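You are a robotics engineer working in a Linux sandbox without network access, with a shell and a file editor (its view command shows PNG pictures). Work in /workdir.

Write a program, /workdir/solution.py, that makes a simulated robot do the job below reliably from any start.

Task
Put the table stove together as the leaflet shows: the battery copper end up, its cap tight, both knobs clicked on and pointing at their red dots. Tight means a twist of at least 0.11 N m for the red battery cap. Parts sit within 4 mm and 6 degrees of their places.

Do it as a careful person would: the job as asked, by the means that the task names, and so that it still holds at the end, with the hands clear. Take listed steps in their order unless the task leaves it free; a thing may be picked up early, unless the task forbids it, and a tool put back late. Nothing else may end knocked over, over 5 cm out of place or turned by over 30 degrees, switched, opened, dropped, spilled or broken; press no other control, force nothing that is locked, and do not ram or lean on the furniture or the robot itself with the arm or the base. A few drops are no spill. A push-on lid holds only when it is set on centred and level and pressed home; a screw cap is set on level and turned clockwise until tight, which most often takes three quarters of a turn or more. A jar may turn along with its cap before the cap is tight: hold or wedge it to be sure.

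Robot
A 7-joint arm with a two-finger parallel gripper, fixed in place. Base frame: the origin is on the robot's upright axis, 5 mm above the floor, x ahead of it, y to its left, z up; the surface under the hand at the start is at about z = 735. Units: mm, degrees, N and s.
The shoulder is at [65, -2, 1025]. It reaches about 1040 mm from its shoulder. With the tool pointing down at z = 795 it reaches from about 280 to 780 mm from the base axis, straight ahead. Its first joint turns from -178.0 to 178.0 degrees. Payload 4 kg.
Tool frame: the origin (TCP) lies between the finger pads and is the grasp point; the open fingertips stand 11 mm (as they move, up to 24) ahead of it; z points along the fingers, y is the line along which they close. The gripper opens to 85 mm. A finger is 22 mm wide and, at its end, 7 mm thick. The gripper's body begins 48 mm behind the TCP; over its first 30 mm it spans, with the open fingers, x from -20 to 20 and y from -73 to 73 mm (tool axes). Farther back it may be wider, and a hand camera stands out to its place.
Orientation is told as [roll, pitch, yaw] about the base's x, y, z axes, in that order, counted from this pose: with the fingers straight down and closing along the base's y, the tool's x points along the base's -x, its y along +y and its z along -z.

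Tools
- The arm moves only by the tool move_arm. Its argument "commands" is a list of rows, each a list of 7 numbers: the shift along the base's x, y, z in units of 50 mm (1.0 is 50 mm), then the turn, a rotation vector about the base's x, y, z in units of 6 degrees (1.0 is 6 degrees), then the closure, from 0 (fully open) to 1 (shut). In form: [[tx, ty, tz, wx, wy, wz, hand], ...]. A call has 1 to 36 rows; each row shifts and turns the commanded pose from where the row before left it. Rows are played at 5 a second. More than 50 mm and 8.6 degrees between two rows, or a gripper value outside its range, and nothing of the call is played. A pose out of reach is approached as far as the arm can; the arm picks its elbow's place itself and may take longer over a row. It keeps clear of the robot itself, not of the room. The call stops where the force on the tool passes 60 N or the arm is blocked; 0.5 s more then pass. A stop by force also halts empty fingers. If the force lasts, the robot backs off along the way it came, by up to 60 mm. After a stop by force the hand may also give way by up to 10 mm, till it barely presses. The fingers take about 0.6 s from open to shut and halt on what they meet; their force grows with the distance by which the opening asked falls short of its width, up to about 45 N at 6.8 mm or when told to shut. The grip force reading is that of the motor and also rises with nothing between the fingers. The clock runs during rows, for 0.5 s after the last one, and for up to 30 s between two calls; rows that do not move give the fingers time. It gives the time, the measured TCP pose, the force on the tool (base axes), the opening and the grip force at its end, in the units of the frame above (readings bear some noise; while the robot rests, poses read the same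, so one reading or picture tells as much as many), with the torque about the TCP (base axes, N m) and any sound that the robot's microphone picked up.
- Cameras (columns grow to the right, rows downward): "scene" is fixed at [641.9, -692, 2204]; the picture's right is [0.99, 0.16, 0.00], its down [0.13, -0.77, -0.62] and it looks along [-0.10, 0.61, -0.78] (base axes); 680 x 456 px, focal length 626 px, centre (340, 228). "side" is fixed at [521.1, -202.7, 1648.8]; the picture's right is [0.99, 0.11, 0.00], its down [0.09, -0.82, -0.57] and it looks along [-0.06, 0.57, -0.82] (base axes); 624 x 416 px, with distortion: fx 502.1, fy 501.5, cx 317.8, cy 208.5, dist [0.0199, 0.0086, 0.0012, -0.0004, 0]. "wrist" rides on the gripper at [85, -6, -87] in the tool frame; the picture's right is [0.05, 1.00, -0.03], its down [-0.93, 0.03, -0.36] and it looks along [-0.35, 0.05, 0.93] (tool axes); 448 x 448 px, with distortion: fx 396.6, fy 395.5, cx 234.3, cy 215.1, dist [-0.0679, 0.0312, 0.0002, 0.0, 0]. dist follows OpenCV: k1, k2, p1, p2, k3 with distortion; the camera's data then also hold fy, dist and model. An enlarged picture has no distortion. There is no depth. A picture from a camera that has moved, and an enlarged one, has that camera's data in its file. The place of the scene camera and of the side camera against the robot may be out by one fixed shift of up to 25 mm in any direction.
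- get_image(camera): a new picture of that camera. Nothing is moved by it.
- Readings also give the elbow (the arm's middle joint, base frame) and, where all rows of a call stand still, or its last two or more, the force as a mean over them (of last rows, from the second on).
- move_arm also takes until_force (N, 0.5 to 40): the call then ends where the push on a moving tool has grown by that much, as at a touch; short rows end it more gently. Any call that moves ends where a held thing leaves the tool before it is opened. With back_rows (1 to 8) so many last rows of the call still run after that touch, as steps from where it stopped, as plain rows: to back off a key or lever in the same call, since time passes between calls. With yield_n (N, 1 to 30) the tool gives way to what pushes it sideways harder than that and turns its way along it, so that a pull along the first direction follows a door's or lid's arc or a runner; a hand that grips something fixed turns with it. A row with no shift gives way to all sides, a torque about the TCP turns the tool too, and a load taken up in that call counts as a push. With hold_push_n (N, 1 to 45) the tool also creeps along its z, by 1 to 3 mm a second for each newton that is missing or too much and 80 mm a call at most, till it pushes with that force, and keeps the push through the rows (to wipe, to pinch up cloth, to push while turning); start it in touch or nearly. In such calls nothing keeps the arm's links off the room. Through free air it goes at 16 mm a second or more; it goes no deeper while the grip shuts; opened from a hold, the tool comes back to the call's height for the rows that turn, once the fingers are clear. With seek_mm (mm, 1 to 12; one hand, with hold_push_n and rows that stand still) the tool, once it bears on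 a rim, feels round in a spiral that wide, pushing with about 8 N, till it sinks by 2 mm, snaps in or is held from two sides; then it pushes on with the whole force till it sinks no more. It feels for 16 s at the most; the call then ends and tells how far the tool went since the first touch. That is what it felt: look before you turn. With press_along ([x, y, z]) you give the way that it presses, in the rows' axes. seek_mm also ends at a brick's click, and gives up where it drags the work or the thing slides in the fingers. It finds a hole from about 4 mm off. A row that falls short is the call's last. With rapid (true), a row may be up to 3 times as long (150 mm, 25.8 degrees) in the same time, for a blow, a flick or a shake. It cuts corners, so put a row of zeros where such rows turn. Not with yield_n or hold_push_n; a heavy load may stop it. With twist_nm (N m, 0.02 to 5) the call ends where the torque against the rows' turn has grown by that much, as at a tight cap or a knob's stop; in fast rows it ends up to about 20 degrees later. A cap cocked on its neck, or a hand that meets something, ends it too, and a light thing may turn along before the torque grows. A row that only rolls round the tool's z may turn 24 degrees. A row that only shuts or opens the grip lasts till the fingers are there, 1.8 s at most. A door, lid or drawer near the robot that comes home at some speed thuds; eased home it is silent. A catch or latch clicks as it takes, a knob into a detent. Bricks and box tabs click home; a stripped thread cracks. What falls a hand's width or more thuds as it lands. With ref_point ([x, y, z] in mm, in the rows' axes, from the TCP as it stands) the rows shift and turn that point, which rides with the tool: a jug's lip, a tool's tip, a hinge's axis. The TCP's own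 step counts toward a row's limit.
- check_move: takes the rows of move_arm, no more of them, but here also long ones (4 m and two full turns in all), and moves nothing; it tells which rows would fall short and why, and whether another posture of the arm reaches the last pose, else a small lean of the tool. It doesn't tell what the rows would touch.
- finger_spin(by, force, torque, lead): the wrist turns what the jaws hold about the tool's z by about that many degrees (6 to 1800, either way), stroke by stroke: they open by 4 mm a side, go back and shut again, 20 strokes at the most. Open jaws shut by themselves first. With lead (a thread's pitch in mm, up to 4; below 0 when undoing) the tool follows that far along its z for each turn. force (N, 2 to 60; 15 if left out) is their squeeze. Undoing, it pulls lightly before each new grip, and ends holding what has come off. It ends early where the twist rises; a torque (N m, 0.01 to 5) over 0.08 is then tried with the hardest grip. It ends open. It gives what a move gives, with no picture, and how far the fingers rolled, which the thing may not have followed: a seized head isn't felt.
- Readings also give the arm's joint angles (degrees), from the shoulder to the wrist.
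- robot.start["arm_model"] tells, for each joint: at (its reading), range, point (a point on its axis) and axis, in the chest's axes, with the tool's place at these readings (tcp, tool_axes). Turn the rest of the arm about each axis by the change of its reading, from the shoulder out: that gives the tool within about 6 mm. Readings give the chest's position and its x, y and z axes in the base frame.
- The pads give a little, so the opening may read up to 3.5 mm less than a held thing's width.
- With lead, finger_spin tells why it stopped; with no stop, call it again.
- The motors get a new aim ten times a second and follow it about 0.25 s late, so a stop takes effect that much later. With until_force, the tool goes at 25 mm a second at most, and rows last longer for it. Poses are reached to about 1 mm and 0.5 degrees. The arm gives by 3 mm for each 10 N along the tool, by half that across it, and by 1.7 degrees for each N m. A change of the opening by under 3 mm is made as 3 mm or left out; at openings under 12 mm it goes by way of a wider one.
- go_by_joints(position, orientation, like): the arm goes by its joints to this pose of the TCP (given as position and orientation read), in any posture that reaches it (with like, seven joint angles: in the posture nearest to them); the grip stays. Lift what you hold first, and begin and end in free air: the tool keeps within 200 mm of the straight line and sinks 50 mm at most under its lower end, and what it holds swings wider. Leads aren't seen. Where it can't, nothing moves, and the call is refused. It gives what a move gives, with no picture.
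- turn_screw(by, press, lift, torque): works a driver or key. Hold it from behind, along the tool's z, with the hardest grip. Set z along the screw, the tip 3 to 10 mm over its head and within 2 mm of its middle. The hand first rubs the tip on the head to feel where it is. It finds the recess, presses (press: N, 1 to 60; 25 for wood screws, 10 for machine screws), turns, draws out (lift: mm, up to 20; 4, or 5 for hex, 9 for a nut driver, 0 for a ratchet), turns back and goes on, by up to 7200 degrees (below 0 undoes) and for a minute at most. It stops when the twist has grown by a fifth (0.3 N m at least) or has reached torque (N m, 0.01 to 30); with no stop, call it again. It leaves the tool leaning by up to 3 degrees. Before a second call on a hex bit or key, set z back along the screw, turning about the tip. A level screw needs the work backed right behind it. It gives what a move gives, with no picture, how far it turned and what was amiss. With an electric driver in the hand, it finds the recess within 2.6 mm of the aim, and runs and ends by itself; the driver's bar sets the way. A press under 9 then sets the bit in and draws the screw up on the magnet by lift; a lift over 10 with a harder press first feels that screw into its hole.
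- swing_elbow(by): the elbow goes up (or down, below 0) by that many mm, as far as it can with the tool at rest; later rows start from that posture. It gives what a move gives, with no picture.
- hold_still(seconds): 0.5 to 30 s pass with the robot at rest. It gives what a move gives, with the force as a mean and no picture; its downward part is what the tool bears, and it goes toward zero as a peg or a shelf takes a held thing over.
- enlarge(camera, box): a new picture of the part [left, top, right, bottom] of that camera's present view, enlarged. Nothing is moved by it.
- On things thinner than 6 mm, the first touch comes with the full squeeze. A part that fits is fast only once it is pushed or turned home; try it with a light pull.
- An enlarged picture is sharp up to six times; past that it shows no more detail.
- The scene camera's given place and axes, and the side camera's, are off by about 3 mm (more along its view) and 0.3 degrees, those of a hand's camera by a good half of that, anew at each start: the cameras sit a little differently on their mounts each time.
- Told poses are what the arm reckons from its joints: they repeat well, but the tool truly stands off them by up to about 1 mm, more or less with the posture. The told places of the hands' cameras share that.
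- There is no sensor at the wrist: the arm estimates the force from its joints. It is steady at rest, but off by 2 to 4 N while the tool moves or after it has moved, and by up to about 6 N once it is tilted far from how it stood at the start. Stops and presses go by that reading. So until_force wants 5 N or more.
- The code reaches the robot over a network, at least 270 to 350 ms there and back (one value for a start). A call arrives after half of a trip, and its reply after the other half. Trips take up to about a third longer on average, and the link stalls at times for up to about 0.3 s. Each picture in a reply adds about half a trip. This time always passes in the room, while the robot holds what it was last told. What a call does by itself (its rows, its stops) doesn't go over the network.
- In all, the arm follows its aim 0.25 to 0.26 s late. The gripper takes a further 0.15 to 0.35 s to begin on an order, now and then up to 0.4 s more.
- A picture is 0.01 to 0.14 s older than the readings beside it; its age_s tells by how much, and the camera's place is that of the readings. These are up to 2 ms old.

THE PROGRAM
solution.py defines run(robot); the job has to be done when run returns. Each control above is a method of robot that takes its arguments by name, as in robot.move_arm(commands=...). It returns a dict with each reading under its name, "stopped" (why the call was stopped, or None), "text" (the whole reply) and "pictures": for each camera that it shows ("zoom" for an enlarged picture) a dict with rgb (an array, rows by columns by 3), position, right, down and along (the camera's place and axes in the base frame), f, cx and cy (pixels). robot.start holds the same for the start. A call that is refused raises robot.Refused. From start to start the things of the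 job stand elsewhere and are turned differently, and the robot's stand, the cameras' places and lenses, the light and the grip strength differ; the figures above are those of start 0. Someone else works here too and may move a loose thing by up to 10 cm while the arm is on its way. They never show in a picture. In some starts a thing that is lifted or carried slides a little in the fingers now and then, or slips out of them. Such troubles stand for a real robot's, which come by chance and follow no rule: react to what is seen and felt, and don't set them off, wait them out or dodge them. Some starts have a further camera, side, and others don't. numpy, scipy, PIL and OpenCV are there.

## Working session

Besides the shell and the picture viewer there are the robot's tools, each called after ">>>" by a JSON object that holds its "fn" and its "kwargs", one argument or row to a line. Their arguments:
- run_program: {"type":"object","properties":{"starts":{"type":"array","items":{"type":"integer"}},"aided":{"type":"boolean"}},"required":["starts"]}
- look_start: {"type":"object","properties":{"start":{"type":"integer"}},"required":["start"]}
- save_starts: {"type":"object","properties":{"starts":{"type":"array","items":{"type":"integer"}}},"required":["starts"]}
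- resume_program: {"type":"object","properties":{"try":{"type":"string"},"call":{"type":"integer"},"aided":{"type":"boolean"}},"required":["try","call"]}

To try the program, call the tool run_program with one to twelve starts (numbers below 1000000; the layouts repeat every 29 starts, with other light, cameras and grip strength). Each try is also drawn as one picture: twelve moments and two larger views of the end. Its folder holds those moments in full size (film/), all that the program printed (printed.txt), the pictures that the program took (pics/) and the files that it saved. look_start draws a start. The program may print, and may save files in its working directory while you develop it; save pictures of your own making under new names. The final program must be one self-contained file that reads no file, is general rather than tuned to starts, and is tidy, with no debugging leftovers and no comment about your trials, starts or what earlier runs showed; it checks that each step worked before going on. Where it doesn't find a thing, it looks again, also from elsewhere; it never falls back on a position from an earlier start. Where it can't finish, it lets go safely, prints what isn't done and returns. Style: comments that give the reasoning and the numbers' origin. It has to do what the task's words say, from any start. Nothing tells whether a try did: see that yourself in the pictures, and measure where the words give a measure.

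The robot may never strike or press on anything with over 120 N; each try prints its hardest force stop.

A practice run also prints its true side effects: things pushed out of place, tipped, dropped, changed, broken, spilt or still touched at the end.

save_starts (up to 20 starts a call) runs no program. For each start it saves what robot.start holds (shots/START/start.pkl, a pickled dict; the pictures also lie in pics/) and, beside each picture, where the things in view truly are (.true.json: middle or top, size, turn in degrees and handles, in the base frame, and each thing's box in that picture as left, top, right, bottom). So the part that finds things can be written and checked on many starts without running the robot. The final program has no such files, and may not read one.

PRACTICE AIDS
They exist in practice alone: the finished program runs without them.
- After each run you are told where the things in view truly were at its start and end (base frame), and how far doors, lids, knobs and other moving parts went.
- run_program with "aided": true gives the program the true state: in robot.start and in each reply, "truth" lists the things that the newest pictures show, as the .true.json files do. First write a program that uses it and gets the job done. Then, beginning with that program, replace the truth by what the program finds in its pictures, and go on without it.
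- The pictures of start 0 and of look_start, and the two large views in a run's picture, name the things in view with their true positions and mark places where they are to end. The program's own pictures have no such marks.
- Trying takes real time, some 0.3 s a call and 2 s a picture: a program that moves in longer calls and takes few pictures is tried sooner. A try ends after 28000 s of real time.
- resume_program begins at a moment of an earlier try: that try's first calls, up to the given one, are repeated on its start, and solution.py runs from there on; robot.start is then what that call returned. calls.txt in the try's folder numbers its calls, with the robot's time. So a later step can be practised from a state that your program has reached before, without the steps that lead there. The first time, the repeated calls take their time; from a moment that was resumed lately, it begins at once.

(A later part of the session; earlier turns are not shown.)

```bash
cd /workdir/dev && ls && wc -l p*.py && cat p4_vision.py
```

```text
at.sh
b1.py
b2.py
build.sh
c1.py
c2.py
caps.py
capt.py
e1.py
e2.py
e3.py
e4.py
ed.py
fake.py
g1.py
g2.py
g3.py
g4.py
g_core.py
g_solids.py
he.py
hooks.py
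lf.py
lib.py
mem.py
mont.py
mv.py
off.py
ov.py
p1_math.py
p2_solids.py
p3_kit.py
p4_vision.py
p5_arm.py
p6_bench.py
p7_grip.py
p8_job.py
s1.py
s2.py
s3.py
s4.py
s5.py
show.sh
t1.py
t2.py
tab.py
tr.sh
v1.py
x_base.py
   87 p1_math.py
  192 p2_solids.py
  180 p3_kit.py
  306 p4_vision.py
  155 p5_arm.py
  298 p6_bench.py
   73 p7_grip.py
  299 p8_job.py
 1590 total
# ---------------------------------------------------------------- seeing
# Things are found by sliding their projected edges and colours over a picture,
# and measured by fitting those edges to the picture's own.

BINS = 8            # edge directions told apart in a search
SEARCH_GRAIN = 0.8  # mm per pixel in a search: 16 pixels across the battery, the thinnest part
CELL = 32           # one projection serves this many pixels each way before perspective spoils it


def camera_pose(picture):
    u, _, vt = np.linalg.svd(np.column_stack([picture["right"], picture["down"], picture["along"]]))
    pose = shift(picture["position"])
    pose[:3, :3] = u @ vt
    return pose


def joined(tiles):
    """One picture from overlapping enlargements that were taken from the same pose."""
    f = tiles[0]["f"]
    lefts = np.array([(-tile["cx"] / tile["f"], -tile["cy"] / tile["f"]) for tile in tiles]) * f
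    corners = lefts - lefts.min(0)
    size = (corners.max(0) + len(tiles[0]["rgb"])).astype(int)
    rgb = np.zeros((size[1], size[0], 3), np.uint8)
    for tile, corner in zip(tiles, corners):
        zoom = f / tile["f"]
        placing = np.c_[zoom * np.eye(2), corner + (zoom - 1) / 2]
        cv2.warpAffine(tile["rgb"], placing, tuple(size), rgb, cv2.INTER_LINEAR, cv2.BORDER_TRANSPARENT)
    return {**tiles[-1], "rgb": rgb, "f": f, "cx": -lefts[:, 0].min(), "cy": -lefts[:, 1].min()}


def colour_classes(rgb):
    """Degrees of DARK, BRASS, RED and GREY. Ratios of channels outlast shadows and colour casts."""
    r, g, b = np.moveaxis(rgb.astype(np.float32), -1, 0)
    brightest = np.maximum(np.maximum(r, g), b)
    red = ramp((r - g) / (r + 8), 0.36, 0.5) * ramp((g - b) / (r + 8), 0.28, 0.18)
    brass = ramp((np.minimum(r, g) - b) / (g + 8), 0.22, 0.38) * (1 - red)
    plain = 1 - np.maximum(red, brass)
    return np.stack([ramp(brightest, 125, 90) * plain, brass, red, ramp(brightest, 35, 65) * plain])


@functools.lru_cache(maxsize=1)
def gradients(view):
    """The picture's slopes per channel, and the least slope that stands out of its grain."""
    smooth = cv2.GaussianBlur(view.rgb.astype(np.float32), (0, 0), 0.9)
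    gx, gy = cv2.Sobel(smooth, -1, 1, 0) / 8, cv2.Sobel(smooth, -1, 0, 1) / 8
    return gx, gy, max(0.8, 1.5 * float(np.median(np.sqrt((gx ** 2 + gy ** 2).sum(-1)))))


class View:
    """An undistorted picture with its camera's pose; hand is what of the robot may be in it."""

    def __init__(self, rgb, pose, f, centre, hand):
        self.rgb, self.pose, self.f, self.centre, self.hand = rgb, pose, f, np.asarray(centre), hand
        self.eye = origin(pose)
        self.size = np.array(rgb.shape[1::-1])
        self._reduced = {}

    def project(self, points):
        local = (points - self.eye) @ self.pose[:3, :3]
        return local[..., :2] / np.maximum(local[..., 2:], 1) * self.f + self.centre

    def depth(self, point):
        return (point - self.eye) @ axis_of(self.pose)

    def ray(self, pixels):
        flat = (np.asarray(pixels) - self.centre) / self.f
        return unit(flat @ self.pose[:3, :2].T + axis_of(self.pose))

    def on_level(self, pixel, z):
        ray = self.ray(pixel)
        return self.eye + ray * (z - self.eye[2]) / min(ray[2], -0.2)

    def shows(self, points, blockers=()):
        pixels = self.project(points)
        shown = ((pixels > 2) & (pixels < self.size - 3)).all(1)
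        for thing in (*self.hand, *blockers):
            shown &= ~thing.hides(self.eye, points)
        return shown

    def colours_at(self, points):
        column, row = np.clip(np.round(self.project(points)), 0, self.size - 1).astype(int).T
        return self.rgb[row, column]

    def reduced(self, depth):
        """This view at the search's grain for things that far away."""
        factor = round(depth / self.f / SEARCH_GRAIN * 25 + 0.5) / 25
        if factor > 0.9:
            return self
        if factor not in self._reduced:
            rgb = cv2.resize(self.rgb, None, fx=factor, fy=factor, interpolation=cv2.INTER_AREA)
            self._reduced[factor] = View(rgb, self.pose, self.f * factor, (self.centre + 0.5) * factor - 0.5, self.hand)
        return self._reduced[factor]

    def evidence(self):
        """For each edge direction, then each colour: every CELL-wide window of its map, by centre pixel."""
        gx, gy, grain = gradients(self)
        xx, yy, xy = ((a * b).sum(-1) for a, b in ((gx, gx), (gy, gy), (gx, gy)))
        slope = np.sqrt(xx + yy)
        # Only ridges count, so that a strong edge is no broader than a faint one.
        strength = ramp(slope, grain, 3 * grain) * (slope > 0.7 * cv2.dilate(slope, np.ones((3, 3))))
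        doubled = np.arctan2(2 * xy, xx - yy)
        maps = (strength * ramp(np.cos(doubled - 2 * np.pi * k / BINS), 0.5, 0.9) for k in range(BINS))
        maps = (cv2.GaussianBlur(cv2.dilate(m, np.ones((3, 3))), (0, 0), 0.8) for m in maps)
        maps = [(255 * m).astype(np.uint8) for m in itertools.chain(maps, colour_classes(self.rgb))]
        maps = np.pad(maps, ((0, 0), (3 * CELL, 3 * CELL), (3 * CELL, 3 * CELL)))
        return sliding_window_view(maps, (2 * CELL, 2 * CELL), (1, 2))[..., ::2, ::2]

    def support(self, layers, pixels):
        """The mean evidence for features at these pixels, for every second shift up to CELL each way."""
        column, row = np.clip(np.round(pixels) + 2 * CELL, 0, self.size + 4 * CELL).astype(int).T
        return self.evidence[layers, row, column].sum(0, dtype=np.uint16) / (255 * len(pixels))

    def edges_across(self, pixels, normals, reach, keep=7):
        """The picture's edges that cross each normal squarely: offsets in pixels, and strengths."""
        steps = np.arange(-int(reach) - 4, int(reach) + 5)
        tangents = normals[:, ::-1] * [1, -1]
        lines = [(pixels + aside * tangents)[:, None] + steps[:, None] * normals[:, None] for aside in (-1.5, 0, 1.5)]
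        *slopes, grain = gradients(self)
        gx, gy = (sum(cv2.remap(g, line.astype(np.float32), None, cv2.INTER_CUBIC) for line in lines) / 3
                  for g in slopes)
        across, along = (norm(gx * d[:, None, :1] + gy * d[:, None, 1:], axis=2) for d in (normals, tangents))
        before, here, after = across[:, :-2], across[:, 1:-1], across[:, 2:]
        offsets = steps[1:-1] + np.clip((before - after) / np.minimum(2 * (before + after - 2 * here), -1e-6), -1, 1)
        strengths = ((here > before) & (here >= after)) * ramp(along[:, 1:-1] / (here + 1e-6), 0.55, 0.3)
        strengths *= 0.8 * ramp(here, 0.8 * grain, 2 * grain) + 0.2 * ramp(here, grain, 8 * grain)
        best = np.argsort(-strengths / (1 + abs(offsets) / len(steps)), axis=1)[:, :keep]
        return np.take_along_axis(offsets, best, 1), np.take_along_axis(strengths, best, 1)


def edge_equations(view, thing, blockers, reach):
    """How each shown edge point moves across its edge as the thing shifts and turns, and the
    picture's edges near it; lengths in mm at the thing's distance. Also the share that shows."""
    step = np.clip(thing.shape.extent / 14, 0.5, 3.0)
    points, tangents = thing.shape.edges(apply(inverse(thing.pose), view.eye), step)
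    points, tangents = apply(thing.pose, points), tangents @ thing.pose[:3, :3].T
    shown = view.shows(points, blockers)
    if shown.sum() < 12:
        return None
    points, tangents = points[shown], tangents[shown]
    pixels = view.project(points)
    normals = unit(view.project(points + 0.01 * tangents) - pixels)[:, ::-1] * [1, -1]
    per_mm = view.f / view.depth(thing.middle)
    shifts = np.stack([((view.project(points + 0.01 * d) - pixels) * normals).sum(1) for d in (X, Y, Z)], 1)
    shifts /= 0.01 * per_mm
    offsets, strengths = view.edges_across(pixels, normals, reach * per_mm)
    slopes = np.c_[shifts, np.radians(np.cross(points - thing.middle, shifts))]
    return slopes, offsets / per_mm, strengths, shown.mean()


def fit(view, thing, mm, degrees, blockers=(), frame=np.eye(4)):
    """The thing, moved by about mm and degrees (numbers, or one per axis of the frame) onto its edges.

    Chamfers and shadows put like edges a millimetre apart, so each round tries
    many starting points at once in the linearised problem and keeps the best."""
    spread = np.r_[np.broadcast_to(mm, 3), np.broadcast_to(degrees, 3)].astype(float)
    axes = np.kron(np.eye(2), frame[:3, :3])
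    prior = axes @ np.diag(spread ** -2) @ axes.T
    sharp = 0.1 + 0.6 * view.depth(thing.middle) / view.f
    doubt = min(3.0, spread[:3].max() + np.radians(spread[3:].max()) * thing.shape.extent / 3)
    random, moved = np.random.default_rng(0), np.zeros(6)
    for scatter, starts in ((doubt, 32), (doubt / 2, 24), (0.6, 24), (0.3, 8), (0, 1)):
        equations = edge_equations(view, thing, blockers, 2.5 * scatter + 3 * sharp)
        if equations is None:
            return Thing(thing.shape, thing.pose, 0.0, 0.0)
        slopes, offsets, strengths, seen = equations
        count = len(slopes)
        # Starts are drawn so that each moves the edges by about scatter, within the prior.
        stiffness = np.linalg.cholesky(4 * slopes.T @ slopes / count / (scatter + 1e-3) ** 2 + prior)
        trials = random.standard_normal((starts, 6)) @ np.linalg.inv(stiffness)
        trials[0] = 0
        for width in np.geomspace(sharp + scatter / 2, sharp, 6):
            misses = offsets - (trials @ slopes.T)[..., None]
            votes = strengths * np.maximum(1 - (misses / (2.5 * width)) ** 2, 0) ** 2
            chosen = votes.argmax(2)[..., None]
            votes, misses = (np.take_along_axis(a, chosen, 2)[..., 0] for a in (votes, misses))
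            # Neighbouring points err together: a whole outline counts as some 100 measurements.
            weighted = (votes * 100 * seen / count / width ** 2)[:, None] * slopes.T
            pull = weighted @ misses[..., None] - ((moved + trials) @ prior)[..., None]
            trials = trials + np.linalg.solve(weighted @ slopes + prior, pull)[..., 0]
        best = np.argmax(votes.mean(1) - 0.004 * (((moved + trials) @ axes / spread) ** 2).sum(1))
        thing = thing.moved(shift(trials[best, :3]) @ turn(trials[best, 3:], thing.middle))
        moved += trials[best]
    return Thing(thing.shape, thing.pose, votes[best].mean(), seen, colour_match(view, thing, blockers), count)


def refind(view, thing, mm, degrees, blockers=()):
    """Like fit, but a poor match is also tried from 6 mm to every side."""
    best = fit(view, thing, mm, degrees, blockers)
    if best.quality > 0.55:
        return best
    starts = [thing.moved(shift(turn(side * Z)[:3, 0] * 6)) for side in range(0, 360, 60)]
    return max([best, *(fit(view, start, mm, degrees, blockers) for start in starts)],
               key=lambda found: found.quality * ramp(found.seen, 0, 0.4))


def colour_match(view, thing, blockers):
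    spots = apply(thing.pose, thing.shape.spots)
    shown = view.shows(spots, (thing, *blockers))
    if not shown.any():
        return 1.0
    classes = colour_classes(view.colours_at(spots[shown]))
    return float(ramp(classes[thing.shape.colours[shown], np.arange(shown.sum())].mean(), 0.3, 0.85))


def attitudes(shape, tilts):
    """Orientations at these tilts, so dense that no edge is more than about 3 mm from the nearest."""
    pitch = np.clip(np.degrees(6 / shape.extent), 6, 20)
    spins = np.arange(0, shape.period or 1, pitch)
    result = []
    for tilt in tilts:
        sides = max(1, int(round(360 * np.sin(np.radians(tilt)) / max(pitch, 12))))
        for side in np.radians(np.arange(sides) * 360 / sides):
            result += [turn(tilt * np.array([np.cos(side), np.sin(side), 0])) @ turn(Z * s) for s in spins]
    return result


def proposals(view, shape, level, tilts):
    """Rough poses of the shape resting at that height, the likeliest first."""
    small = view.reduced(view.depth(view.on_level(view.size / 2, level)))
    cells = [np.array(c) for c in itertools.product(*(range(CELL, n + CELL - 8, 2 * CELL) for n in small.size))]
    found = []
    for number, attitude in enumerate(attitudes(shape, tilts)):
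        sample = Thing(shape, attitude @ shift(-shape.middle))
        z, worthwhile = level - sample.foot, []
        for cell in cells:
            pose = shift(small.on_level(cell, z)) @ sample.pose
            points, tangents, spots, colours = shape.aspect(apply(inverse(pose), small.eye))
            colour = small.support(BINS + colours, small.project(apply(pose, spots)))
            if colour.max() < 0.2:
                continue
            pixels = small.project(apply(pose, points))
            dx, dy = (small.project(apply(pose, points + 0.1 * tangents)) - pixels).T
            edges = small.support(np.round(np.arctan2(dx, -dy) / np.pi * BINS).astype(int) % BINS, pixels)
            score = edges * colour
            row, column = np.unravel_index(score.argmax(), score.shape)
            if score[row, column] > 0.06:
                worthwhile.append(cell)
            if score[row, column] > 0.25:
                place = small.on_level(cell + 2 * np.array([column, row]) - CELL, z)
                found.append(Thing(shape, shift(place) @ sample.pose, score[row, column]))
        # Where the first attitude finds next to nothing, no other will find the thing.
        if number == 0:
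            cells = worthwhile
    return sorted(found, key=lambda thing: -thing.quality)


def search(view, shape, level, tilts, allowed=lambda thing: True, blockers=(), places=4):
    """Fitted poses at the likeliest places, the best first. Three attitudes are tried at each."""
    groups = []
    for rough in proposals(view, shape, level, tilts)[:3000]:
        group = next((g for g in groups if norm(g[0].middle - rough.middle) < shape.extent), None)
        if group is None and len(groups) < places and allowed(rough):
            groups.append([rough])
        elif group and len(group) < 3 and rough.quality > 0.8 * group[0].quality \
                and all(norm(rough.pose[:3, :3] - other.pose[:3, :3]) > 0.4 for other in group):
            group.append(rough)
    found = [max((fit(view, rough, (4, 4, 7), 10, blockers) for rough in group), key=standing) for group in groups]
    return sorted(filter(allowed, found), key=standing, reverse=True)


def printed_points(first, second):
    """Points in space where two views show the same detail of a print."""
    sift = cv2.SIFT_create(2000)
    (keys, looks), (other_keys, other_looks) = (sift.detectAndCompute(view.rgb, None) for view in (first, second))
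    pairs = cv2.BFMatcher(cv2.NORM_L2, crossCheck=True).match(looks, other_looks)
    a = first.ray([keys[pair.queryIdx].pt for pair in pairs])
    b = second.ray([other_keys[pair.trainIdx].pt for pair in pairs])
    across, base = np.cross(a, b), second.eye - first.eye
    length = (np.cross(base, b) * across).sum(1) / np.maximum((across ** 2).sum(1), 1e-12)
    meeting = (abs(unit(across) @ base) < 2) & (length > 200) & (length < 1200)
    return (first.eye + a * length[:, None])[meeting]


def ledge_beside(view, thing, height, others):
    """A slab of that height behind the plainest straight edge within a finger's room of the thing, or None."""
    reach = int(thing.shape.radius) + 25
    top = shift([*thing.middle[:2], thing.foot + height])
    ticks = np.arange(-reach, reach + 1)
    points = apply(top, np.stack(np.meshgrid(ticks, ticks, [0]), -1).reshape(-1, 3))
    ground = points + (points - view.eye) * height / (view.eye[2] - points[0, 2])
    free = cv2.erode(view.shows(ground, [thing, *others]).reshape(len(ticks), -1).astype(np.uint8), np.ones((5, 5)))
    plan = np.where(free[..., None], view.colours_at(points).reshape(*free.shape, 3), np.nan)
    best, ledge = 0.4, None
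    for side in range(0, 360, 3):
        turning = cv2.getRotationMatrix2D((reach, reach), side, 1)
        half = cv2.warpAffine(plan, turning, free.shape, borderValue=[np.nan] * 3)[:, reach:]
        # Less the slope on either side, so that soft shadows don't count; 12 grey levels are well over the grain.
        steps = np.clip((1.5 * (half[:, 4:-2] - half[:, 2:-4]) - 0.5 * (half[:, 6:] - half[:, :-6])) / 12, -1, 1)
        shares = abs(np.nansum(steps, 0) / (np.isfinite(steps).sum(0) + 10)).max(1)
        if shares.max() > best:
            slab = Box(GREY, (shares.argmax() + 3, -reach, -height), (2 * reach, reach, 0), side)
            best, ledge = shares.max(), Thing(Shape("ledge", [slab], 360), top)
    return ledge


def standing(thing):
    """Rank among rival fits: a part of a thing proves less than the whole, and most lie level."""
    return thing.quality * thing.coloured * ramp(thing.seen, 0.1, 0.8) - 0.03 * ramp(tilt_of(thing.pose), 0, 30)


def explained(thing):
    """Rank among attitudes of one thing. A plain face fits a detailed one too, but explains fewer of its edges."""
    return thing.points * (standing(thing) - 0.4)
```

```bash
cd /workdir/dev && cat p6_bench.py
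```

```text
# ---------------------------------------------------------------- the table

PROVEN = 0.42           # fits to the real thing stand at 0.5 to 1, chance fits under 0.4
LEANING = (0, 14, 28)   # a part that lies on the edge of a draining board leans by up to 35 degrees


def toppled(name):
    """The other tilts at which a part can rest. A ring is the same either way up."""
    tilts = {"knob": (127, 180), "battery": (90,), "cap": (90, 180), "stand": (110, 180), "ring": (90,)}
    return tilts.get(name.split()[-1], (180,))


def board_through(points):
    """The steep board in which most of the points lie, or None."""
    triples = np.random.default_rng(0).choice(points, (200, 3))
    normals = unit(np.cross(triples[:, 1] - triples[:, 0], triples[:, 2] - triples[:, 0]))
    in_plane = abs((points - triples[:, :1]) @ normals[..., None])[..., 0] < 5
    points = points[max(in_plane & (norm(normals[:, :2], axis=1, keepdims=True) > 0.5), key=np.sum)]
    points = points[(norm(points[:, None] - points, axis=2) < 60).sum(1) > 10]
    if len(points) < 20:
        return None
    normal = np.linalg.svd(points - points.mean(0), full_matrices=False)[2][2]
    across = unit(np.cross(Z, normal))
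    pose = shift(points.mean(0))
    pose[:3, :3] = np.column_stack([across, np.cross(normal, across), normal])
    local, border = apply(inverse(pose), points), np.array([25, 25, 0])
    return Thing(Shape("leaflet", [Box(GREY, local.min(0) - border, local.max(0) + border)], 360), pose)


class Table:
    """Knows what is where on the table, and finds out by looking."""

    def __init__(self, arm):
        self.arm = arm
        self.level, self.scale, self.kit = 740.0, 1.0, catalogue(1.0)   # nominal until the stove is measured
        self.stove, self.doubted = None, True
        self.loose, self.fitted = [], []
        self.tried = None       # the seat to which a part was last brought
        self.ledge = None       # the board beside the part that was last looked at
        self.bumps = []         # where the fingers met something unseen
        self.refuted = []       # sightings that a close look didn't bear out
        self.leaflet = None
        self.workplace = None   # the lines that bound the robot, the stove and the parts as first seen
        self.held = None        # the part in the hand, in the tool's frame
        # The scene camera is trained on the work, which tells on which side of the robot it is.
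        scene = camera_pose(arm.robot.start["pictures"]["scene"])
        aim = origin(scene) + axis_of(scene) * (self.level - origin(scene)[2]) / axis_of(scene)[2]
        self.bearing = heading(aim - arm.shoulder)
        self.sweeps = 0

    def at(self, seat):
        """The thing as it is when in that seat."""
        return Thing(self.kit[seat.name], self.stove @ shift(self.scale * np.array([seat.x, seat.y, seat.z])))

    def things(self):
        return [*map(self.at, BARE_STOVE + self.fitted), *self.loose, *self.bumps]

    def in_front(self, view, thing):
        """The other things that hide some of this one."""
        return [other for other in self.things()
                if not (other.shape is thing.shape and norm(other.middle - thing.middle) < thing.shape.radius + 8)
                and other not in self.bumps and other.hides(view.eye, thing.outline[::5] + 0.5 * Z).any()]

    def outside(self, points):
        """How far the points reach out of the workplace, towards walls that the cameras can't make out."""
        if self.workplace is None:
            return 0.0
        return (points[:, :2] @ self.workplace[:, :2].T + self.workplace[:, 2]).max()

    def awkwardness(self, pose):
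        """0 for a hand that points straight down with ease, no more than its own half width out of the workplace."""
        overhang = max(self.outside(apply(pose, hand_corners(0))) - 60, 0)
        return self.arm.strain(pose) + (angle_between(axis_of(pose), -Z) / 30) ** 2 + (overhang / 15) ** 2

    def crowding(self, pose, gap, but=None):
        """0 where the hand has a centimetre of room, rising to infinite where it would touch."""
        others = [thing for thing in (*self.things(), self.leaflet) if thing and thing is not but]
        room = min(hand_room(pose, gap, thing) for thing in others)
        return np.inf if room < 1 else 3 * ramp(room, 10, 1) ** 2

    def travel(self, goal):
        """Up, across and down to the goal: just over whatever stands near the way, so that nothing can fall far."""
        arm = self.arm
        outline = hand_corners(round(min(arm.opening, arm.gap)))
        if self.held:
            outline = np.vstack([outline, self.held.outline])
        way = [arm.pose, *arm.way(arm.pose, goal, ROW_MM - 5)]
        track = np.array([origin(pose) for pose in way])
        # A pot stand, the tallest part, reaches 70 mm over the table on a board and 120 on the stove.
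        tops = [self.level + 120] if self.doubted else [self.level + 70] + [
            thing.outline[:, 2].max() for thing in self.things()
            if norm((track - thing.middle)[:, :2], axis=1).min() < thing.shape.extent + 220]

        def cleared(pose):
            pose = arm.drawn_in(shift(Z * max(0, max(tops) + 15 - apply(pose, outline)[:, 2].min())) @ pose)
            while self.leaflet and hand_room(pose, arm.opening, self.leaflet) < 10:
                pose = shift(10 * unit((arm.shoulder - origin(pose)) * [1, 1, 0])) @ pose
            return pose

        arm.go(*map(cleared, way), goal)
        # Left alone the elbow drifts sideways, which Arm.posture doesn't reckon with.
        if abs(arm.joints[2]) > 30:
            arm.call("swing_elbow", by=300)

    def vantages(self, points, distance):
        """Tool poses of one attitude that look at each of the points from above."""
        arm = self.arm
        sideways = unit(np.cross(np.mean(points, axis=0) - arm.shoulder, Z))
        choices = [[arm.aimed(point, distance, turn(lean * sideways) @ turn(yaw * Z) @ DOWN) for point in points]
                   for lean in (0, 15, 30, 45) for yaw in range(0, 360, 15)]
        return min(choices, key=lambda poses: max(map(self.awkwardness, poses))
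                   + abs(arm.posture(poses[0])[2] - arm.joints[6]) / 400
                   + 50 * any(self.leaflet and hand_room(pose, FULL_GAP, self.leaflet) < 10 for pose in poses))

    def overlook(self, eye, aim):
        """A wide view from high over the table. Eye and aim are each an angle from the bearing and a reach."""
        arm = self.arm
        upright = turn((self.bearing + aim[0] + 90) * Z) @ DOWN
        eye, aim = (np.r_[arm.shoulder[:2], self.level] + turn((self.bearing + side) * Z)[:3, 0] * reach
                    for side, reach in (eye, aim))
        eye += min(2 * arm.f * SEARCH_GRAIN, 620) * Z
        arm.opening = FULL_GAP      # that puts the fingers in the picture's corners
        self.travel(shift(eye) @ swing(-Z, aim - eye) @ upright @ inverse(arm.mount))
        return arm.panorama()

    def sweep(self):
        """Overlapping views of the arc that the arm can reach. The hand keeps to the middle, away from any wall."""
        sides = np.linspace(-42, 42, 4 + self.sweeps % 2)
        self.sweeps += 1
        if wrap(heading(origin(self.arm.pose) - self.arm.shoulder) - self.bearing) > 0:
            sides = sides[::-1]
        return [self.overlook((0.7 * side, 560), (side, 590)) for side in sides]

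    def find_leaflet(self):
        """The leaflet leans close behind the stove. Its print, seen from two places, shows what to keep off."""
        self.bearing = heading(origin(self.stove) - self.arm.shoulder)
        points = printed_points(*(self.overlook((side, 530), (0, 860)) for side in (-7, 7)))
        points = points[points[:, 2] > self.level + 25]
        self.leaflet = board_through(points) if len(points) else None

    def survey(self):
        self.doubted = True
        views = self.sweep()
        self.find_stove(views)
        if not self.leaflet:
            self.find_leaflet()
        self.measure_stove()
        self.list_parts(views)
        if self.workplace is None:
            sure = [self.at(BARE_STOVE[0]), *(thing for thing in self.loose if standing(thing) > PROVEN)]
            self.workplace = ConvexHull(np.vstack([self.arm.shoulder, *(t.outline for t in sure)])[:, :2]).equations
        self.doubted = False

    def landmarks(self):
        """What shows where the stove is: for each burner and the well, the seats whose part may be uppermost."""
        piles = [*([boss, *stack] for boss, _, *stack, _ in BURNERS), [WELL, CAP]]
        piles = [pile[sum(seat in self.fitted for seat in pile):] for pile in piles]
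        return [pile[:1 + (self.tried in pile[1:])] for pile in piles]

    def stove_through(self, sightings, top):
        """From sightings (seat, view, thing) and the height of its top: the stove's pose, scale and misfit."""
        plan = np.array([complex(seat.x, seat.y) for seat, _, _ in sightings])
        found = [view.on_level(view.project(thing.middle), top + seat.z * self.scale + thing.shape.middle[2])
                 if seat is not CAP else thing.middle for seat, view, thing in sightings]
        found = np.array([complex(x, y) for x, y, _ in found])
        factor, middle = np.polyfit(plan, found, 1)
        pose = shift([middle.real, middle.imag, top]) @ turn(np.angle(factor, deg=True) * Z)
        return pose, abs(factor), abs(factor * plan + middle - found).max()

    def find_stove(self, views):
        """Takes the pair of burners that lie the right distance apart and have the well beside them."""
        *burners, wells = self.landmarks()
        top = self.level + BODY_HEIGHT * self.scale
        sightings = [[(seat, view, thing) for seat in seats for view in views
                      for thing in search(view, self.kit[seat.name], top + seat.z, [0])
                      if standing(thing) > 0.25 and abs(thing.foot - top - seat.z) < 45] for seats in burners]
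        best = 0.35 ** 4
        for *pair, well in itertools.product(*sightings, wells):
            stove, scale, _ = self.stove_through(pair, top)
            if abs(scale - 1) < 0.1:
                third = Thing(self.kit[well.name], stove @ shift(scale * np.array([well.x, well.y, well.z])))
                proof = max(standing(refind(view, third, 3, 1)) for view in views) ** 2
                proof *= np.prod([standing(thing) for _, _, thing in pair])
                if proof > best:
                    best, self.stove = proof, stove
        if self.stove is None:
            raise Trouble("the stove wasn't found")

    def measure_stove(self):
        """Close looks at the landmarks. The arm's own travel between them gives the stove's size."""
        landmarks, sightings, known = self.landmarks(), [], self.workplace is not None
        for seats, pose in zip(landmarks, self.vantages([self.at(seats[0]).middle for seats in landmarks], 200)):
            self.travel(pose)
            view = self.arm.look(self.at(seats[-1]).outline, 25)
            found = [(seat, view, mark) for seat in seats
                     for mark in search(view, self.kit[seat.name], self.at(seat).foot, [0], places=2)
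                     if standing(mark) > 0.3]
            sightings += sorted(found, key=lambda sighting: standing(sighting[2]))[-1:]
        # Once the size is known two are enough, and a fallen part may cover the third.
        if len(sightings) < (2 if known else 3):
            raise Trouble("the stove isn't where it seemed to be")
        for _ in range(3):
            sightings = [(seat, view, fit(view, Thing(self.kit[seat.name], shift(mark.middle - mark.shape.middle)),
                                          (5, 5, 10), 0.2)) for seat, view, mark in sightings]
            top = np.mean([mark.foot - seat.z * self.scale for seat, _, mark in sightings[:2]])
            if known:     # size and height are known best from the bare stove
                top = self.level + BODY_HEIGHT * self.scale
            stove, scale, misfit = self.stove_through(sightings, top)
            if misfit > 3 or abs(scale - self.scale) > (0.03 if known else 0.1):
                raise Trouble("the stove doesn't measure up")
            if not known:
                self.scale, self.kit = scale, catalogue(scale)
        self.stove, self.level = stove, top - BODY_HEIGHT * self.scale

    def may_lie(self, thing, slack):
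        """Whether a loose part can be there: on the table, a board or the stove, and inside nothing."""
        stove = [self.at(seat) for seat in BARE_STOVE + self.fitted]
        taken = any(other.shape is thing.shape and norm(thing.middle - other.middle) < 20 for other in stove)
        printed = self.leaflet and self.leaflet.hides(self.arm.shoulder + 500 * Z, thing.middle[None])[0]
        if taken or printed or self.outside(thing.middle[None]) > 130:
            return False
        apart = min(other.distance(thing.outline[::3]).min() for other in stove)
        height = thing.foot - self.level
        return min(apart, height) > -slack and min(apart, height - 2 * MAT_HEIGHT) < slack

    def list_parts(self, views):
        """Shares out the sightings, the best first, so that no two parts claim one place."""
        def promise(thing):
            return standing(thing) - 0.2 * sum(
                old.shape.name == thing.shape.name and norm(old.middle - thing.middle) < 25 for old in self.refuted)

        wanted = [seat.name for seat in STEPS if seat not in self.fitted]
        # The wide views are searched at the table's height only, so what lies on the stove stays listed.
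        self.loose = [thing for thing in self.loose if thing.foot > self.level + 30]
        for name in {thing.shape.name for thing in self.loose} & set(wanted):
            wanted.remove(name)
        for fallen in (False, True):
            sightings = [thing for name in sorted(set(wanted)) for view in views for thing in search(
                view, self.kit[name], self.level + MAT_HEIGHT / 2, (*LEANING, *toppled(name)) if fallen else [0],
                lambda thing: thing.foot < self.level + 30 and self.may_lie(thing, 18))]
            for thing in sorted(sightings, key=promise, reverse=True):
                apart = all(norm((thing.middle - other.middle)[:2]) > 0.7 * (thing.shape.radius + other.shape.radius)
                            for other in self.loose)
                if thing.shape.name in wanted and apart and standing(thing) > (0.3 if fallen else PROVEN):
                    wanted.remove(thing.shape.name)
                    self.loose.append(thing)

    def settled(self, view, thing):
        """A part that is nearly level at the height of the table or of a board is exactly so."""
        if tilt_of(thing.pose) > np.clip(np.degrees(2 / thing.shape.radius), 2, 8):
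            return thing
        thing = thing.moved(swing(axis_of(thing.pose), Z, thing.middle))
        rise = min(self.level - thing.foot, self.level + MAT_HEIGHT * self.scale - thing.foot, key=abs)
        sight = thing.middle - view.eye
        return thing.moved(shift(sight * rise / sight[2])) if abs(rise) < 5 else thing

    def inspect(self, name, place):
        """The loose part of that name within some 13 cm of the place, measured from near by; or None."""
        shape, top, roughs = self.kit[name], origin(self.stove)[2], []
        place = np.r_[place[:2], min(place[2], top)]
        self.travel(self.vantages([place], 270)[0])
        self.arm.set_opening(FULL_GAP)
        wide = self.arm.look(place[None], 200)
        for level, tilts in itertools.product((self.level + MAT_HEIGHT / 2, top + 5, top + 30), (LEANING, toppled(name))):
            roughs += search(wide, shape, level, tilts, lambda thing: self.may_lie(thing, 12), places=3)
            if any(standing(rough) > PROVEN and norm(rough.middle - place) < 25 for rough in roughs):
                break
        for rough in sorted((rough for rough in roughs if standing(rough) > 0.3), key=standing, reverse=True)[:4]:
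            near = self.arm.look(rough.outline, 12)
            found = [fit(near, rough, (3, 3, 6), 6)]
            for tilts in (LEANING, toppled(name)):
                found += search(near, shape, rough.foot, tilts, lambda thing: self.may_lie(thing, 8), places=1)
            best = max(found, key=explained)
            if standing(best) > PROVEN and self.may_lie(best, 8):
                best, height = self.settled(near, best), MAT_HEIGHT * self.scale
                self.ledge = best.foot < self.level + height / 2 and ledge_beside(wide, best, height, self.things())
                return best
        return None

    def leads(self, seat):
        """Where to look for the seat's part: where one was last seen, the nearest first; then on the stove."""
        known = [thing for thing in self.loose if thing.shape.name == seat.name]
        for lead in sorted(known, key=lambda thing: norm(thing.middle - self.at(seat).middle)):
            self.loose.remove(lead)
            yield lead.middle
            self.refuted.append(lead)
        yield from apply(self.stove, [(-BURNER_X, 0, 0), (BURNER_X, 0, 0)])

    def locate(self, seat):
        """A loose part for the seat. If no lead turns one up, all is surveyed anew."""
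        for place in self.leads(seat):
            if part := self.inspect(seat.name, place):
                self.loose = [thing for thing in self.loose if norm(thing.middle - part.middle) > 12] + [part]
                return part
        self.doubted = True
        raise Trouble(f"the {seat.name} wasn't found")
```

```bash
cd /workdir/dev && cat p7_grip.py p8_job.py
```

```text
# ---------------------------------------------------------------- choosing a grip

SIDE_ROOM = 6.0     # between each pad and the part on the way in: twice the error of a close look
TIP_ROOM = 2.2      # under the fingertips


@dataclass(eq=False)
class Grip:
    tool: np.ndarray    # in the part's frame
    width: float
    cost: float = 0.0

    @property
    def opening(self):
        return min(self.width + 2 * SIDE_ROOM, FULL_GAP)

    def too_low(self, pose, floor):
        """By how much the hand lacks room over the floor when the part has that pose."""
        # Shutting brings the fingertips forward, and the pads give by up to 3 mm.
        corners = np.vstack([hand_corners(round(gap)) for gap in (self.width - 3, self.opening)])
        room = np.where(corners[:, 2] > -45, TIP_ROOM, MAT_HEIGHT + 6)
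        return (floor + room - apply(pose @ self.tool, corners)[:, 2]).max()


def grips(table, part):
    """Every way in which the arm can take the part as it lies. The hand may lean in the plane of its pads."""
    for hold in holds(part.shape, table.scale):
        for yaw, lean in itertools.product(range(0, 360, hold.period), range(-180, 180, 6)):
            tool = turn(yaw * Z) @ hold.tool @ turn(lean * Y)
            up = (part.pose @ tool)[2, :3]
            if up[2] > -0.45:
                continue
            # A leaning pad takes the part nearer to its lower corner.
            grip = Grip(tool @ shift([np.clip(14 * up[0], -5, 5), 0, hold.bite - fingertip(hold.width - 3)]), hold.width)
            back = max(0, grip.too_low(part.pose, part.foot) / -up[2])
            if tool[2, 2] < -0.7:   # nor may the tips pass the part's underside, where its seat will be
                back = max(back, grip.too_low(np.eye(4), 0) / -tool[2, 2])
            grip.tool = grip.tool @ shift(-back * Z)
            grip.cost = hold.cost + table.awkwardness(part.pose @ grip.tool) / 2 + abs(lean) / 60 + back / 5
            if back < hold.bite + 1 and grip.cost < np.inf:
                yield grip


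def best_transfer(table, part, goals):
    """The least cost, with its grip and goal, that leaves the hand room at both ends; infinite if none does.

    goals(grip) yields the poses in which the part may end, each with a cost."""
    arm, options = table.arm, []
    for grip in grips(table, part):
        roll = arm.posture(part.pose @ grip.tool)[2]
        for goal, cost in goals(grip):
            rolling = abs(roll - arm.joints[6]) + abs(arm.posture(goal @ grip.tool)[2] - roll)
            options.append((grip.cost + cost + table.awkwardness(goal @ grip.tool) + rolling / 600, grip, goal))

    @functools.cache
    def at_start(grip):
        # What looks like a board's edge may be a shadow's, so it doesn't rule a grip out.
        pose = part.pose @ grip.tool
        room = hand_room(pose, grip.opening, table.ledge) if table.ledge else np.inf
        return table.crowding(pose, grip.opening, part) + 3 * ramp(room, 4, -3)

    best, least = (None, None), np.inf
    for cost, grip, goal in sorted(options, key=lambda option: option[0]):
        if cost >= least:
            break
        if cost + at_start(grip) < least:
            # Raised, so that the seat right under the fingertips doesn't count as crowding.
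            cost += at_start(grip) + table.crowding(shift(8 * Z) @ goal @ grip.tool, grip.opening, part)
            if cost < least:
                best, least = (grip, goal), cost
    return least, *best


# ---------------------------------------------------------------- the job

STANDOFF = 45.0     # a last look is taken from here, with the fingers still above every low part
ATTEMPTS = 10       # for one step; turning a part over takes up to two of them
DETOUR = 7.0        # the cost of setting a part down and taking it anew; a plain transfer costs 0 to 3
STROKE = 90         # degrees; longer strokes would force the cap sideways by the camera's error
TWIST = 0.4         # N m: the 0.11 asked for, and 0.26 by which the reading can swing with no load


class Fitter:
    """Carries out the leaflet's steps."""

    def __init__(self, robot):
        self.arm = Arm(robot)
        self.table = Table(self.arm)
        self.grip = None
        self.clicked = []   # the seats at which a knob was heard to take
        self.vacated = []   # parts as they lay before they were taken: places known to bear a part

    def in_seat(self, seat, grip):
        """The poses that fill the seat, if this grip comes at it steeply enough."""
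        place = self.table.at(seat)
        if angle_between(axis_of(grip.tool), -Z) < 43:
            for yaw in range(0, 360, place.shape.period or 30):
                yield place.pose @ turn(yaw * Z), 0

    def set_down(self, shape, spot, grip):
        """Poses on the spot, as upright as the hand can manage. Within its tipping angle a part falls onto its base."""
        closing, tipping = grip.tool[:3, 1], 0.8 * heading((shape.middle[2], shape.radius))
        for tilt in (-90, *np.linspace(-tipping, tipping, 9), 90):
            pose = turn(tilt * closing) @ shift(-shape.middle)
            pose = shift(-Thing(shape, pose).foot * Z) @ pose
            # A hand that leans far can't go all the way down, and a squat part may drop that little.
            drop = max(grip.too_low(pose, 0), 0)
            if (pose @ grip.tool)[2, 2] < -0.3 and drop < tipping / 3:
                for yaw in range(0, 360, 30):
                    yield shift(spot + drop * Z) @ turn(yaw * Z) @ pose, drop / 4 + (
                        10 if abs(tilt) == 90 else 3 * (tilt / tipping) ** 2)

    def free_spot(self, part):
        """Of the places where a part has lain: a level and roomy one, in easy reach."""
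        def merit(former):
            room = min(thing.distance(former.middle[None], 150)[0] for thing in self.table.things() if thing is not part)
            reach = norm((former.middle - self.arm.shoulder)[:2])
            return (min(room - part.shape.radius, 40) + former.shape.radius - 5 * tilt_of(former.pose)
                    - abs(reach - 560) / 10 - 1000 * (former.foot > self.table.level + 25))

        former = max([*self.vacated, part], key=merit)
        return np.array([*former.middle[:2], former.foot])

    def plan(self, part, seat):
        """A grip, a goal, and whether that is the seat. A toppled part is first stood up elsewhere."""
        cost, grip, goal = best_transfer(self.table, part, functools.partial(self.in_seat, seat))
        if cost > DETOUR:
            aside = best_transfer(self.table, part, functools.partial(self.set_down, part.shape, self.free_spot(part)))
            if aside[0] + DETOUR < cost:
                return *aside[1:], False
        if not grip:
            self.table.bumps.clear()
            raise Trouble(f"the hand can't get at the {seat.name}")
        return grip, goal, True

    def lift(self, height):
        """Whether what is held comes up freely. A knob or a cap that has taken hold is not torn off."""
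        arm = self.arm
        return not arm.move(arm.drawn_in(shift(height * Z) @ arm.pose), pause=0, until_force=2 * TOUCH)["stopped"]

    def pick(self, part, grip):
        arm, table, name = self.arm, self.table, part.shape.name
        self.grip, arm.opening = grip, grip.opening
        table.travel(part.pose @ grip.tool @ shift(-STANDOFF * Z))
        view = arm.look(part.outline, 8)
        seen = table.settled(view, refind(view, part, 3, 4, table.in_front(view, part)))
        if seen.seen < 0.25:
            seen = part
        elif seen.quality < 0.6 * part.quality:
            raise Trouble(f"the {name} is no longer where it was")
        pose = seen.pose @ grip.tool
        if arm.move(pose @ shift((10 - STANDOFF) * Z), pose, until_force=TOUCH)["stopped"]:
            if norm(origin(arm.pose) - origin(pose)) > 2:
                table.bumps.append(Thing(footprint_shape(round(arm.gap)), arm.pose))
                raise Trouble(f"the fingers met something beside the {name}")
        arm.set_opening(0)
        if not max(grip.width - 4, 1.5) < arm.gap < grip.width + 3:
            raise Trouble(f"the fingers missed the {name}")
        if not self.lift(20):
            raise Trouble(f"the {name} didn't come up")
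        table.loose.remove(part)
        table.bumps.clear()
        table.held = seen.moved(inverse(pose))
        self.vacated.append(seen)

    def see_held(self, view, doubt):
        """Measures the part in the fingers. The pads leave it free only to slide and turn in their plane."""
        tool, held = self.arm.pose, self.table.held
        tip = fingertip(self.arm.gap) * Z

        def after(slide, lean):
            start = held.moved(tool @ shift(slide) @ turn(lean * Y, tip))
            return fit(view, start, (doubt, 1.5, doubt), (0.1, 2 * doubt, 0.1), frame=tool)

        part = after((0, 0, 0), 0)
        if part.quality < 0.55:
            doubt = 3
            part = max((after((x, 0, z), lean) for x in (-6, 0, 6) for z in (0, 6) for lean in (-15, 0, 15)),
                       key=lambda thing: thing.quality)
        if part.quality < PROVEN or self.arm.gap < 1.5:
            raise Trouble(f"the {held.shape.name} has slipped in the fingers")
        self.table.held = part.moved(inverse(tool))
        return part

    def line_up(self, seat, goal):
        """Brings the held part over its seat. Seen in one picture with its mate, the camera's errors cancel."""
        arm, table = self.arm, self.table
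        proof = 0
        table.travel(shift((seat.entry + STANDOFF) * Z) @ goal @ inverse(table.held.pose))
        for doubt, height in ((2.5, 14), (1.0, 6)):
            mate = table.at(seat.mate)
            view = arm.look(np.vstack([table.held.moved(arm.pose).outline, mate.outline]), 8)
            blockers = [self.see_held(view, doubt), *table.in_front(view, mate)]
            seen = (fit if proof else refind)(view, mate, (doubt, doubt, 0.4), 0.1, blockers)
            if seen.quality > PROVEN and seen.seen > 0.3 * proof + 0.1:
                correction, proof = shift((seen.middle - mate.middle) * [1, 1, 0]), seen.seen
                table.stove, goal = correction @ table.stove, correction @ goal
            if not proof:
                table.doubted = True
                raise Trouble(f"the {seat.mate.name} isn't where it was")
            arm.go(shift((seat.entry + height) * Z) @ goal @ inverse(table.held.pose), until_force=2 * TOUCH)
        return goal

    def lower_in(self, seat, goal):
        """Lowers the held part until it bears. If it stops on a rim it is lined up anew, then felt in."""
        arm = self.arm
        for feel in (False, True, True):
            goal = self.line_up(seat, goal)
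            pose = goal @ inverse(self.table.held.pose)
            down_to = origin(pose)[2] + seat.proud + 2.5     # half of the shallowest seat's depth
            arm.heard, self.table.tried = "", seat
            arm.move(shift((seat.entry + 3) * Z) @ pose, shift(-4 * Z) @ pose, step=2, until_force=TOUCH)
            if arm.gap < 1.5:
                raise Trouble(f"the {seat.name} has slipped out of the fingers")
            if feel and origin(arm.pose)[2] > down_to:
                arm.move(pause=3, hold_push_n=8, seek_mm=4, press_along=[0, 0, -1])
            if origin(arm.pose)[2] < down_to:
                return
            if not self.lift(seat.entry + 10):
                break
        raise Trouble(f"the {seat.name} doesn't go in")

    def click_on(self, seat):
        """Presses the knob ever harder until it is heard to take."""
        forces = [20, 32, 45, 45]
        while "snap" not in self.arm.heard and "click" not in self.arm.heard:
            if not forces:
                raise Trouble("the knob didn't click")
            self.arm.move(pause=7, hold_push_n=forces.pop(0), press_along=[0, 0, -1])
        self.clicked.append(seat)

    def let_go(self):
        """Opens, draws back, and notes where the part was left."""
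        arm, table = self.arm, self.table
        if table.held:
            table.loose.append(table.held.moved(arm.pose))
        arm.set_opening(max(self.grip.opening, arm.gap + 4))
        table.held = self.grip = None
        arm.go(arm.drawn_in(arm.pose @ shift(-STANDOFF * Z)))

    def see_seated(self, seat):
        """The part as seen in its seat, or None. The limits keep a millimetre and a degree inside the task's."""
        play = seat.proud / 2   # a cap may be anywhere on its thread
        place = self.table.at(seat).moved(shift(play * Z * (seat is CAP)))
        view = self.arm.look(place.outline, 8)
        # Of the battery only the end shows: too little to tell its lean, which the well limits anyway.
        part = fit(view, place, 3, 0.5 if seat is BATTERY else 3, self.table.in_front(view, place))
        off = part.middle - place.middle
        askew = norm(turn_vector(part.pose @ inverse(place.pose))) if place.shape.period else tilt_of(part.pose)
        good = part.quality > PROVEN and part.coloured > 0.3 and norm(off[:2]) < 3 and abs(off[2]) < 3 + play
        return part if good and askew < 5 and (seat in self.clicked or seat not in KNOBS) else None

    def screw_tight(self, cap):
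        """Turns the cap in strokes, each up to a firm twist, until it is seen to sink no further."""
        arm, table, heights = self.arm, self.table, []

        def stroke_end(grip):
            if arm.posture(cap.pose @ grip.tool)[2] > STROKE - 160:
                yield cap.pose @ turn(-STROKE * Z), 0

        cap = Thing(cap.shape, shift(origin(cap.pose)))
        self.grip = best_transfer(table, cap, stroke_end)[1]
        if not self.grip:
            raise Trouble("the hand can't turn the battery cap")
        table.travel(cap.pose @ self.grip.tool @ shift(-STANDOFF * Z))
        arm.go(cap.pose @ self.grip.tool, until_force=2 * TOUCH)
        while True:
            seen = fit(arm.look(cap.outline, 6), cap, 1.5, 0.1)
            if seen.quality < PROVEN:
                table.doubted = True
                raise Trouble("the battery cap has moved aside")
            cap = Thing(cap.shape, shift(origin(seen.pose)))
            heights.append(cap.foot)
            arc = [cap.pose @ turn(-angle * Z) @ self.grip.tool for angle in np.linspace(0, STROKE, 13)]
            arm.set_opening(0)
            # The thread's pitch is 2 mm, so three free strokes sink the cap by 1.5 mm.
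            if len(heights) > 3 and heights[-4] - cap.foot < 0.5:
                break
            arm.move(*(shift(-Z) @ pose for pose in arc[1:]), pause=0, twist_nm=TWIST)
            arm.set_opening(self.grip.opening)
            reached = np.argmin([norm(turn_vector(pose @ inverse(arm.pose))) for pose in arc])
            arm.go(*arc[reached::-1])
        if cap.foot > table.at(CAP).foot + 2:
            table.held = cap.moved(inverse(arm.pose))   # to be taken off and set on anew, if it will come
            raise Trouble("the battery cap doesn't go down its thread")
        # A stop makes the hand spring back and ease the cap, so the last turn runs on till the pads slip.
        arm.move(*arc[1:4])
        self.let_go()

    def set_aside(self, goal):
        """Sets the held part down on the table or a board."""
        pose = goal @ inverse(self.table.held.pose)
        self.table.travel(self.arm.drawn_in(shift(25 * Z) @ pose))
        self.arm.move(shift(-2 * Z) @ pose, step=2.5, until_force=TOUCH)
        self.let_go()

    def carry_in(self, seat):
        """Takes a part to the seat. False if it was only stood up for the next attempt."""
        part = self.table.locate(seat)
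        grip, goal, direct = self.plan(part, seat)
        self.pick(part, grip)
        if not direct:
            self.set_aside(goal)
            return False
        self.lower_in(seat, goal)
        if seat in KNOBS:
            self.click_on(seat)
        self.let_go()
        return True

    def attempt(self, seat):
        """One go at a step; True if the step is then done."""
        table, part = self.table, None
        if table.tried is seat:
            table.travel(table.vantages([table.at(seat).middle], 220)[0])
            part = self.see_seated(seat)
        if not part:
            if not self.carry_in(seat):
                return False
            if not (part := self.see_seated(seat)):
                raise Trouble(f"the {seat.name} doesn't sit in its place")
        if seat is CAP:
            self.screw_tight(part)
        table.loose = [thing for thing in table.loose if thing.shape.name != seat.name
                       or norm((thing.middle - part.middle)[:2]) > 30]
        table.fitted.append(seat)
        return True

    def recover(self):
        """Gets the hand empty and clear after a mishap; a part that is still held is set down."""
        arm, table = self.arm, self.table
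        if table.held and arm.set_opening(0)["finger_gap"] > 1.5 and self.lift(STANDOFF):
            part, grip = table.held.moved(arm.pose), Grip(inverse(table.held.pose), self.grip.width)
            goals = [(cost + table.awkwardness(goal @ grip.tool) + table.crowding(goal @ grip.tool, grip.opening), goal)
                     for goal, cost in self.set_down(part.shape, self.free_spot(part), grip)]
            self.set_aside(min([(99, self.vacated[-1].pose), *goals], key=lambda option: option[0])[1])
        elif self.grip:
            self.let_go()

    def do(self, seat):
        """Whether the step could be done. Each attempt begins with an empty hand and a new look."""
        for count in range(ATTEMPTS):
            try:
                self.recover()
                if self.table.doubted or count % 4 == 3:
                    self.table.survey()
                if self.attempt(seat):
                    return True
            except Trouble as trouble:
                print(f"{seat.name}: {trouble}")
        with contextlib.suppress(Trouble):
            self.recover()
        return False

    def confirm(self, seat):
        """Looks again at a part that later work may have shifted, and sets it right if so."""
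        self.table.fitted.remove(seat)
        self.table.loose.append(self.table.at(seat))
        self.table.tried = seat
        return self.do(seat)


def run(robot):
    fitter = Fitter(robot)
    fitter.arm.calibrate()
    # The pot stands alone lie open and loose, right beside the knobs and the cap.
    if all(map(fitter.do, STEPS)) and all(fitter.confirm(stack[-1]) for stack in BURNERS):
        print("The stove is put together.")
    else:
        print("Not done:", ", ".join(seat.name for seat in STEPS if seat not in fitter.table.fitted))
    with contextlib.suppress(Trouble):
        fitter.arm.go(fitter.arm.drawn_in(shift(80 * Z) @ fitter.arm.pose))
```

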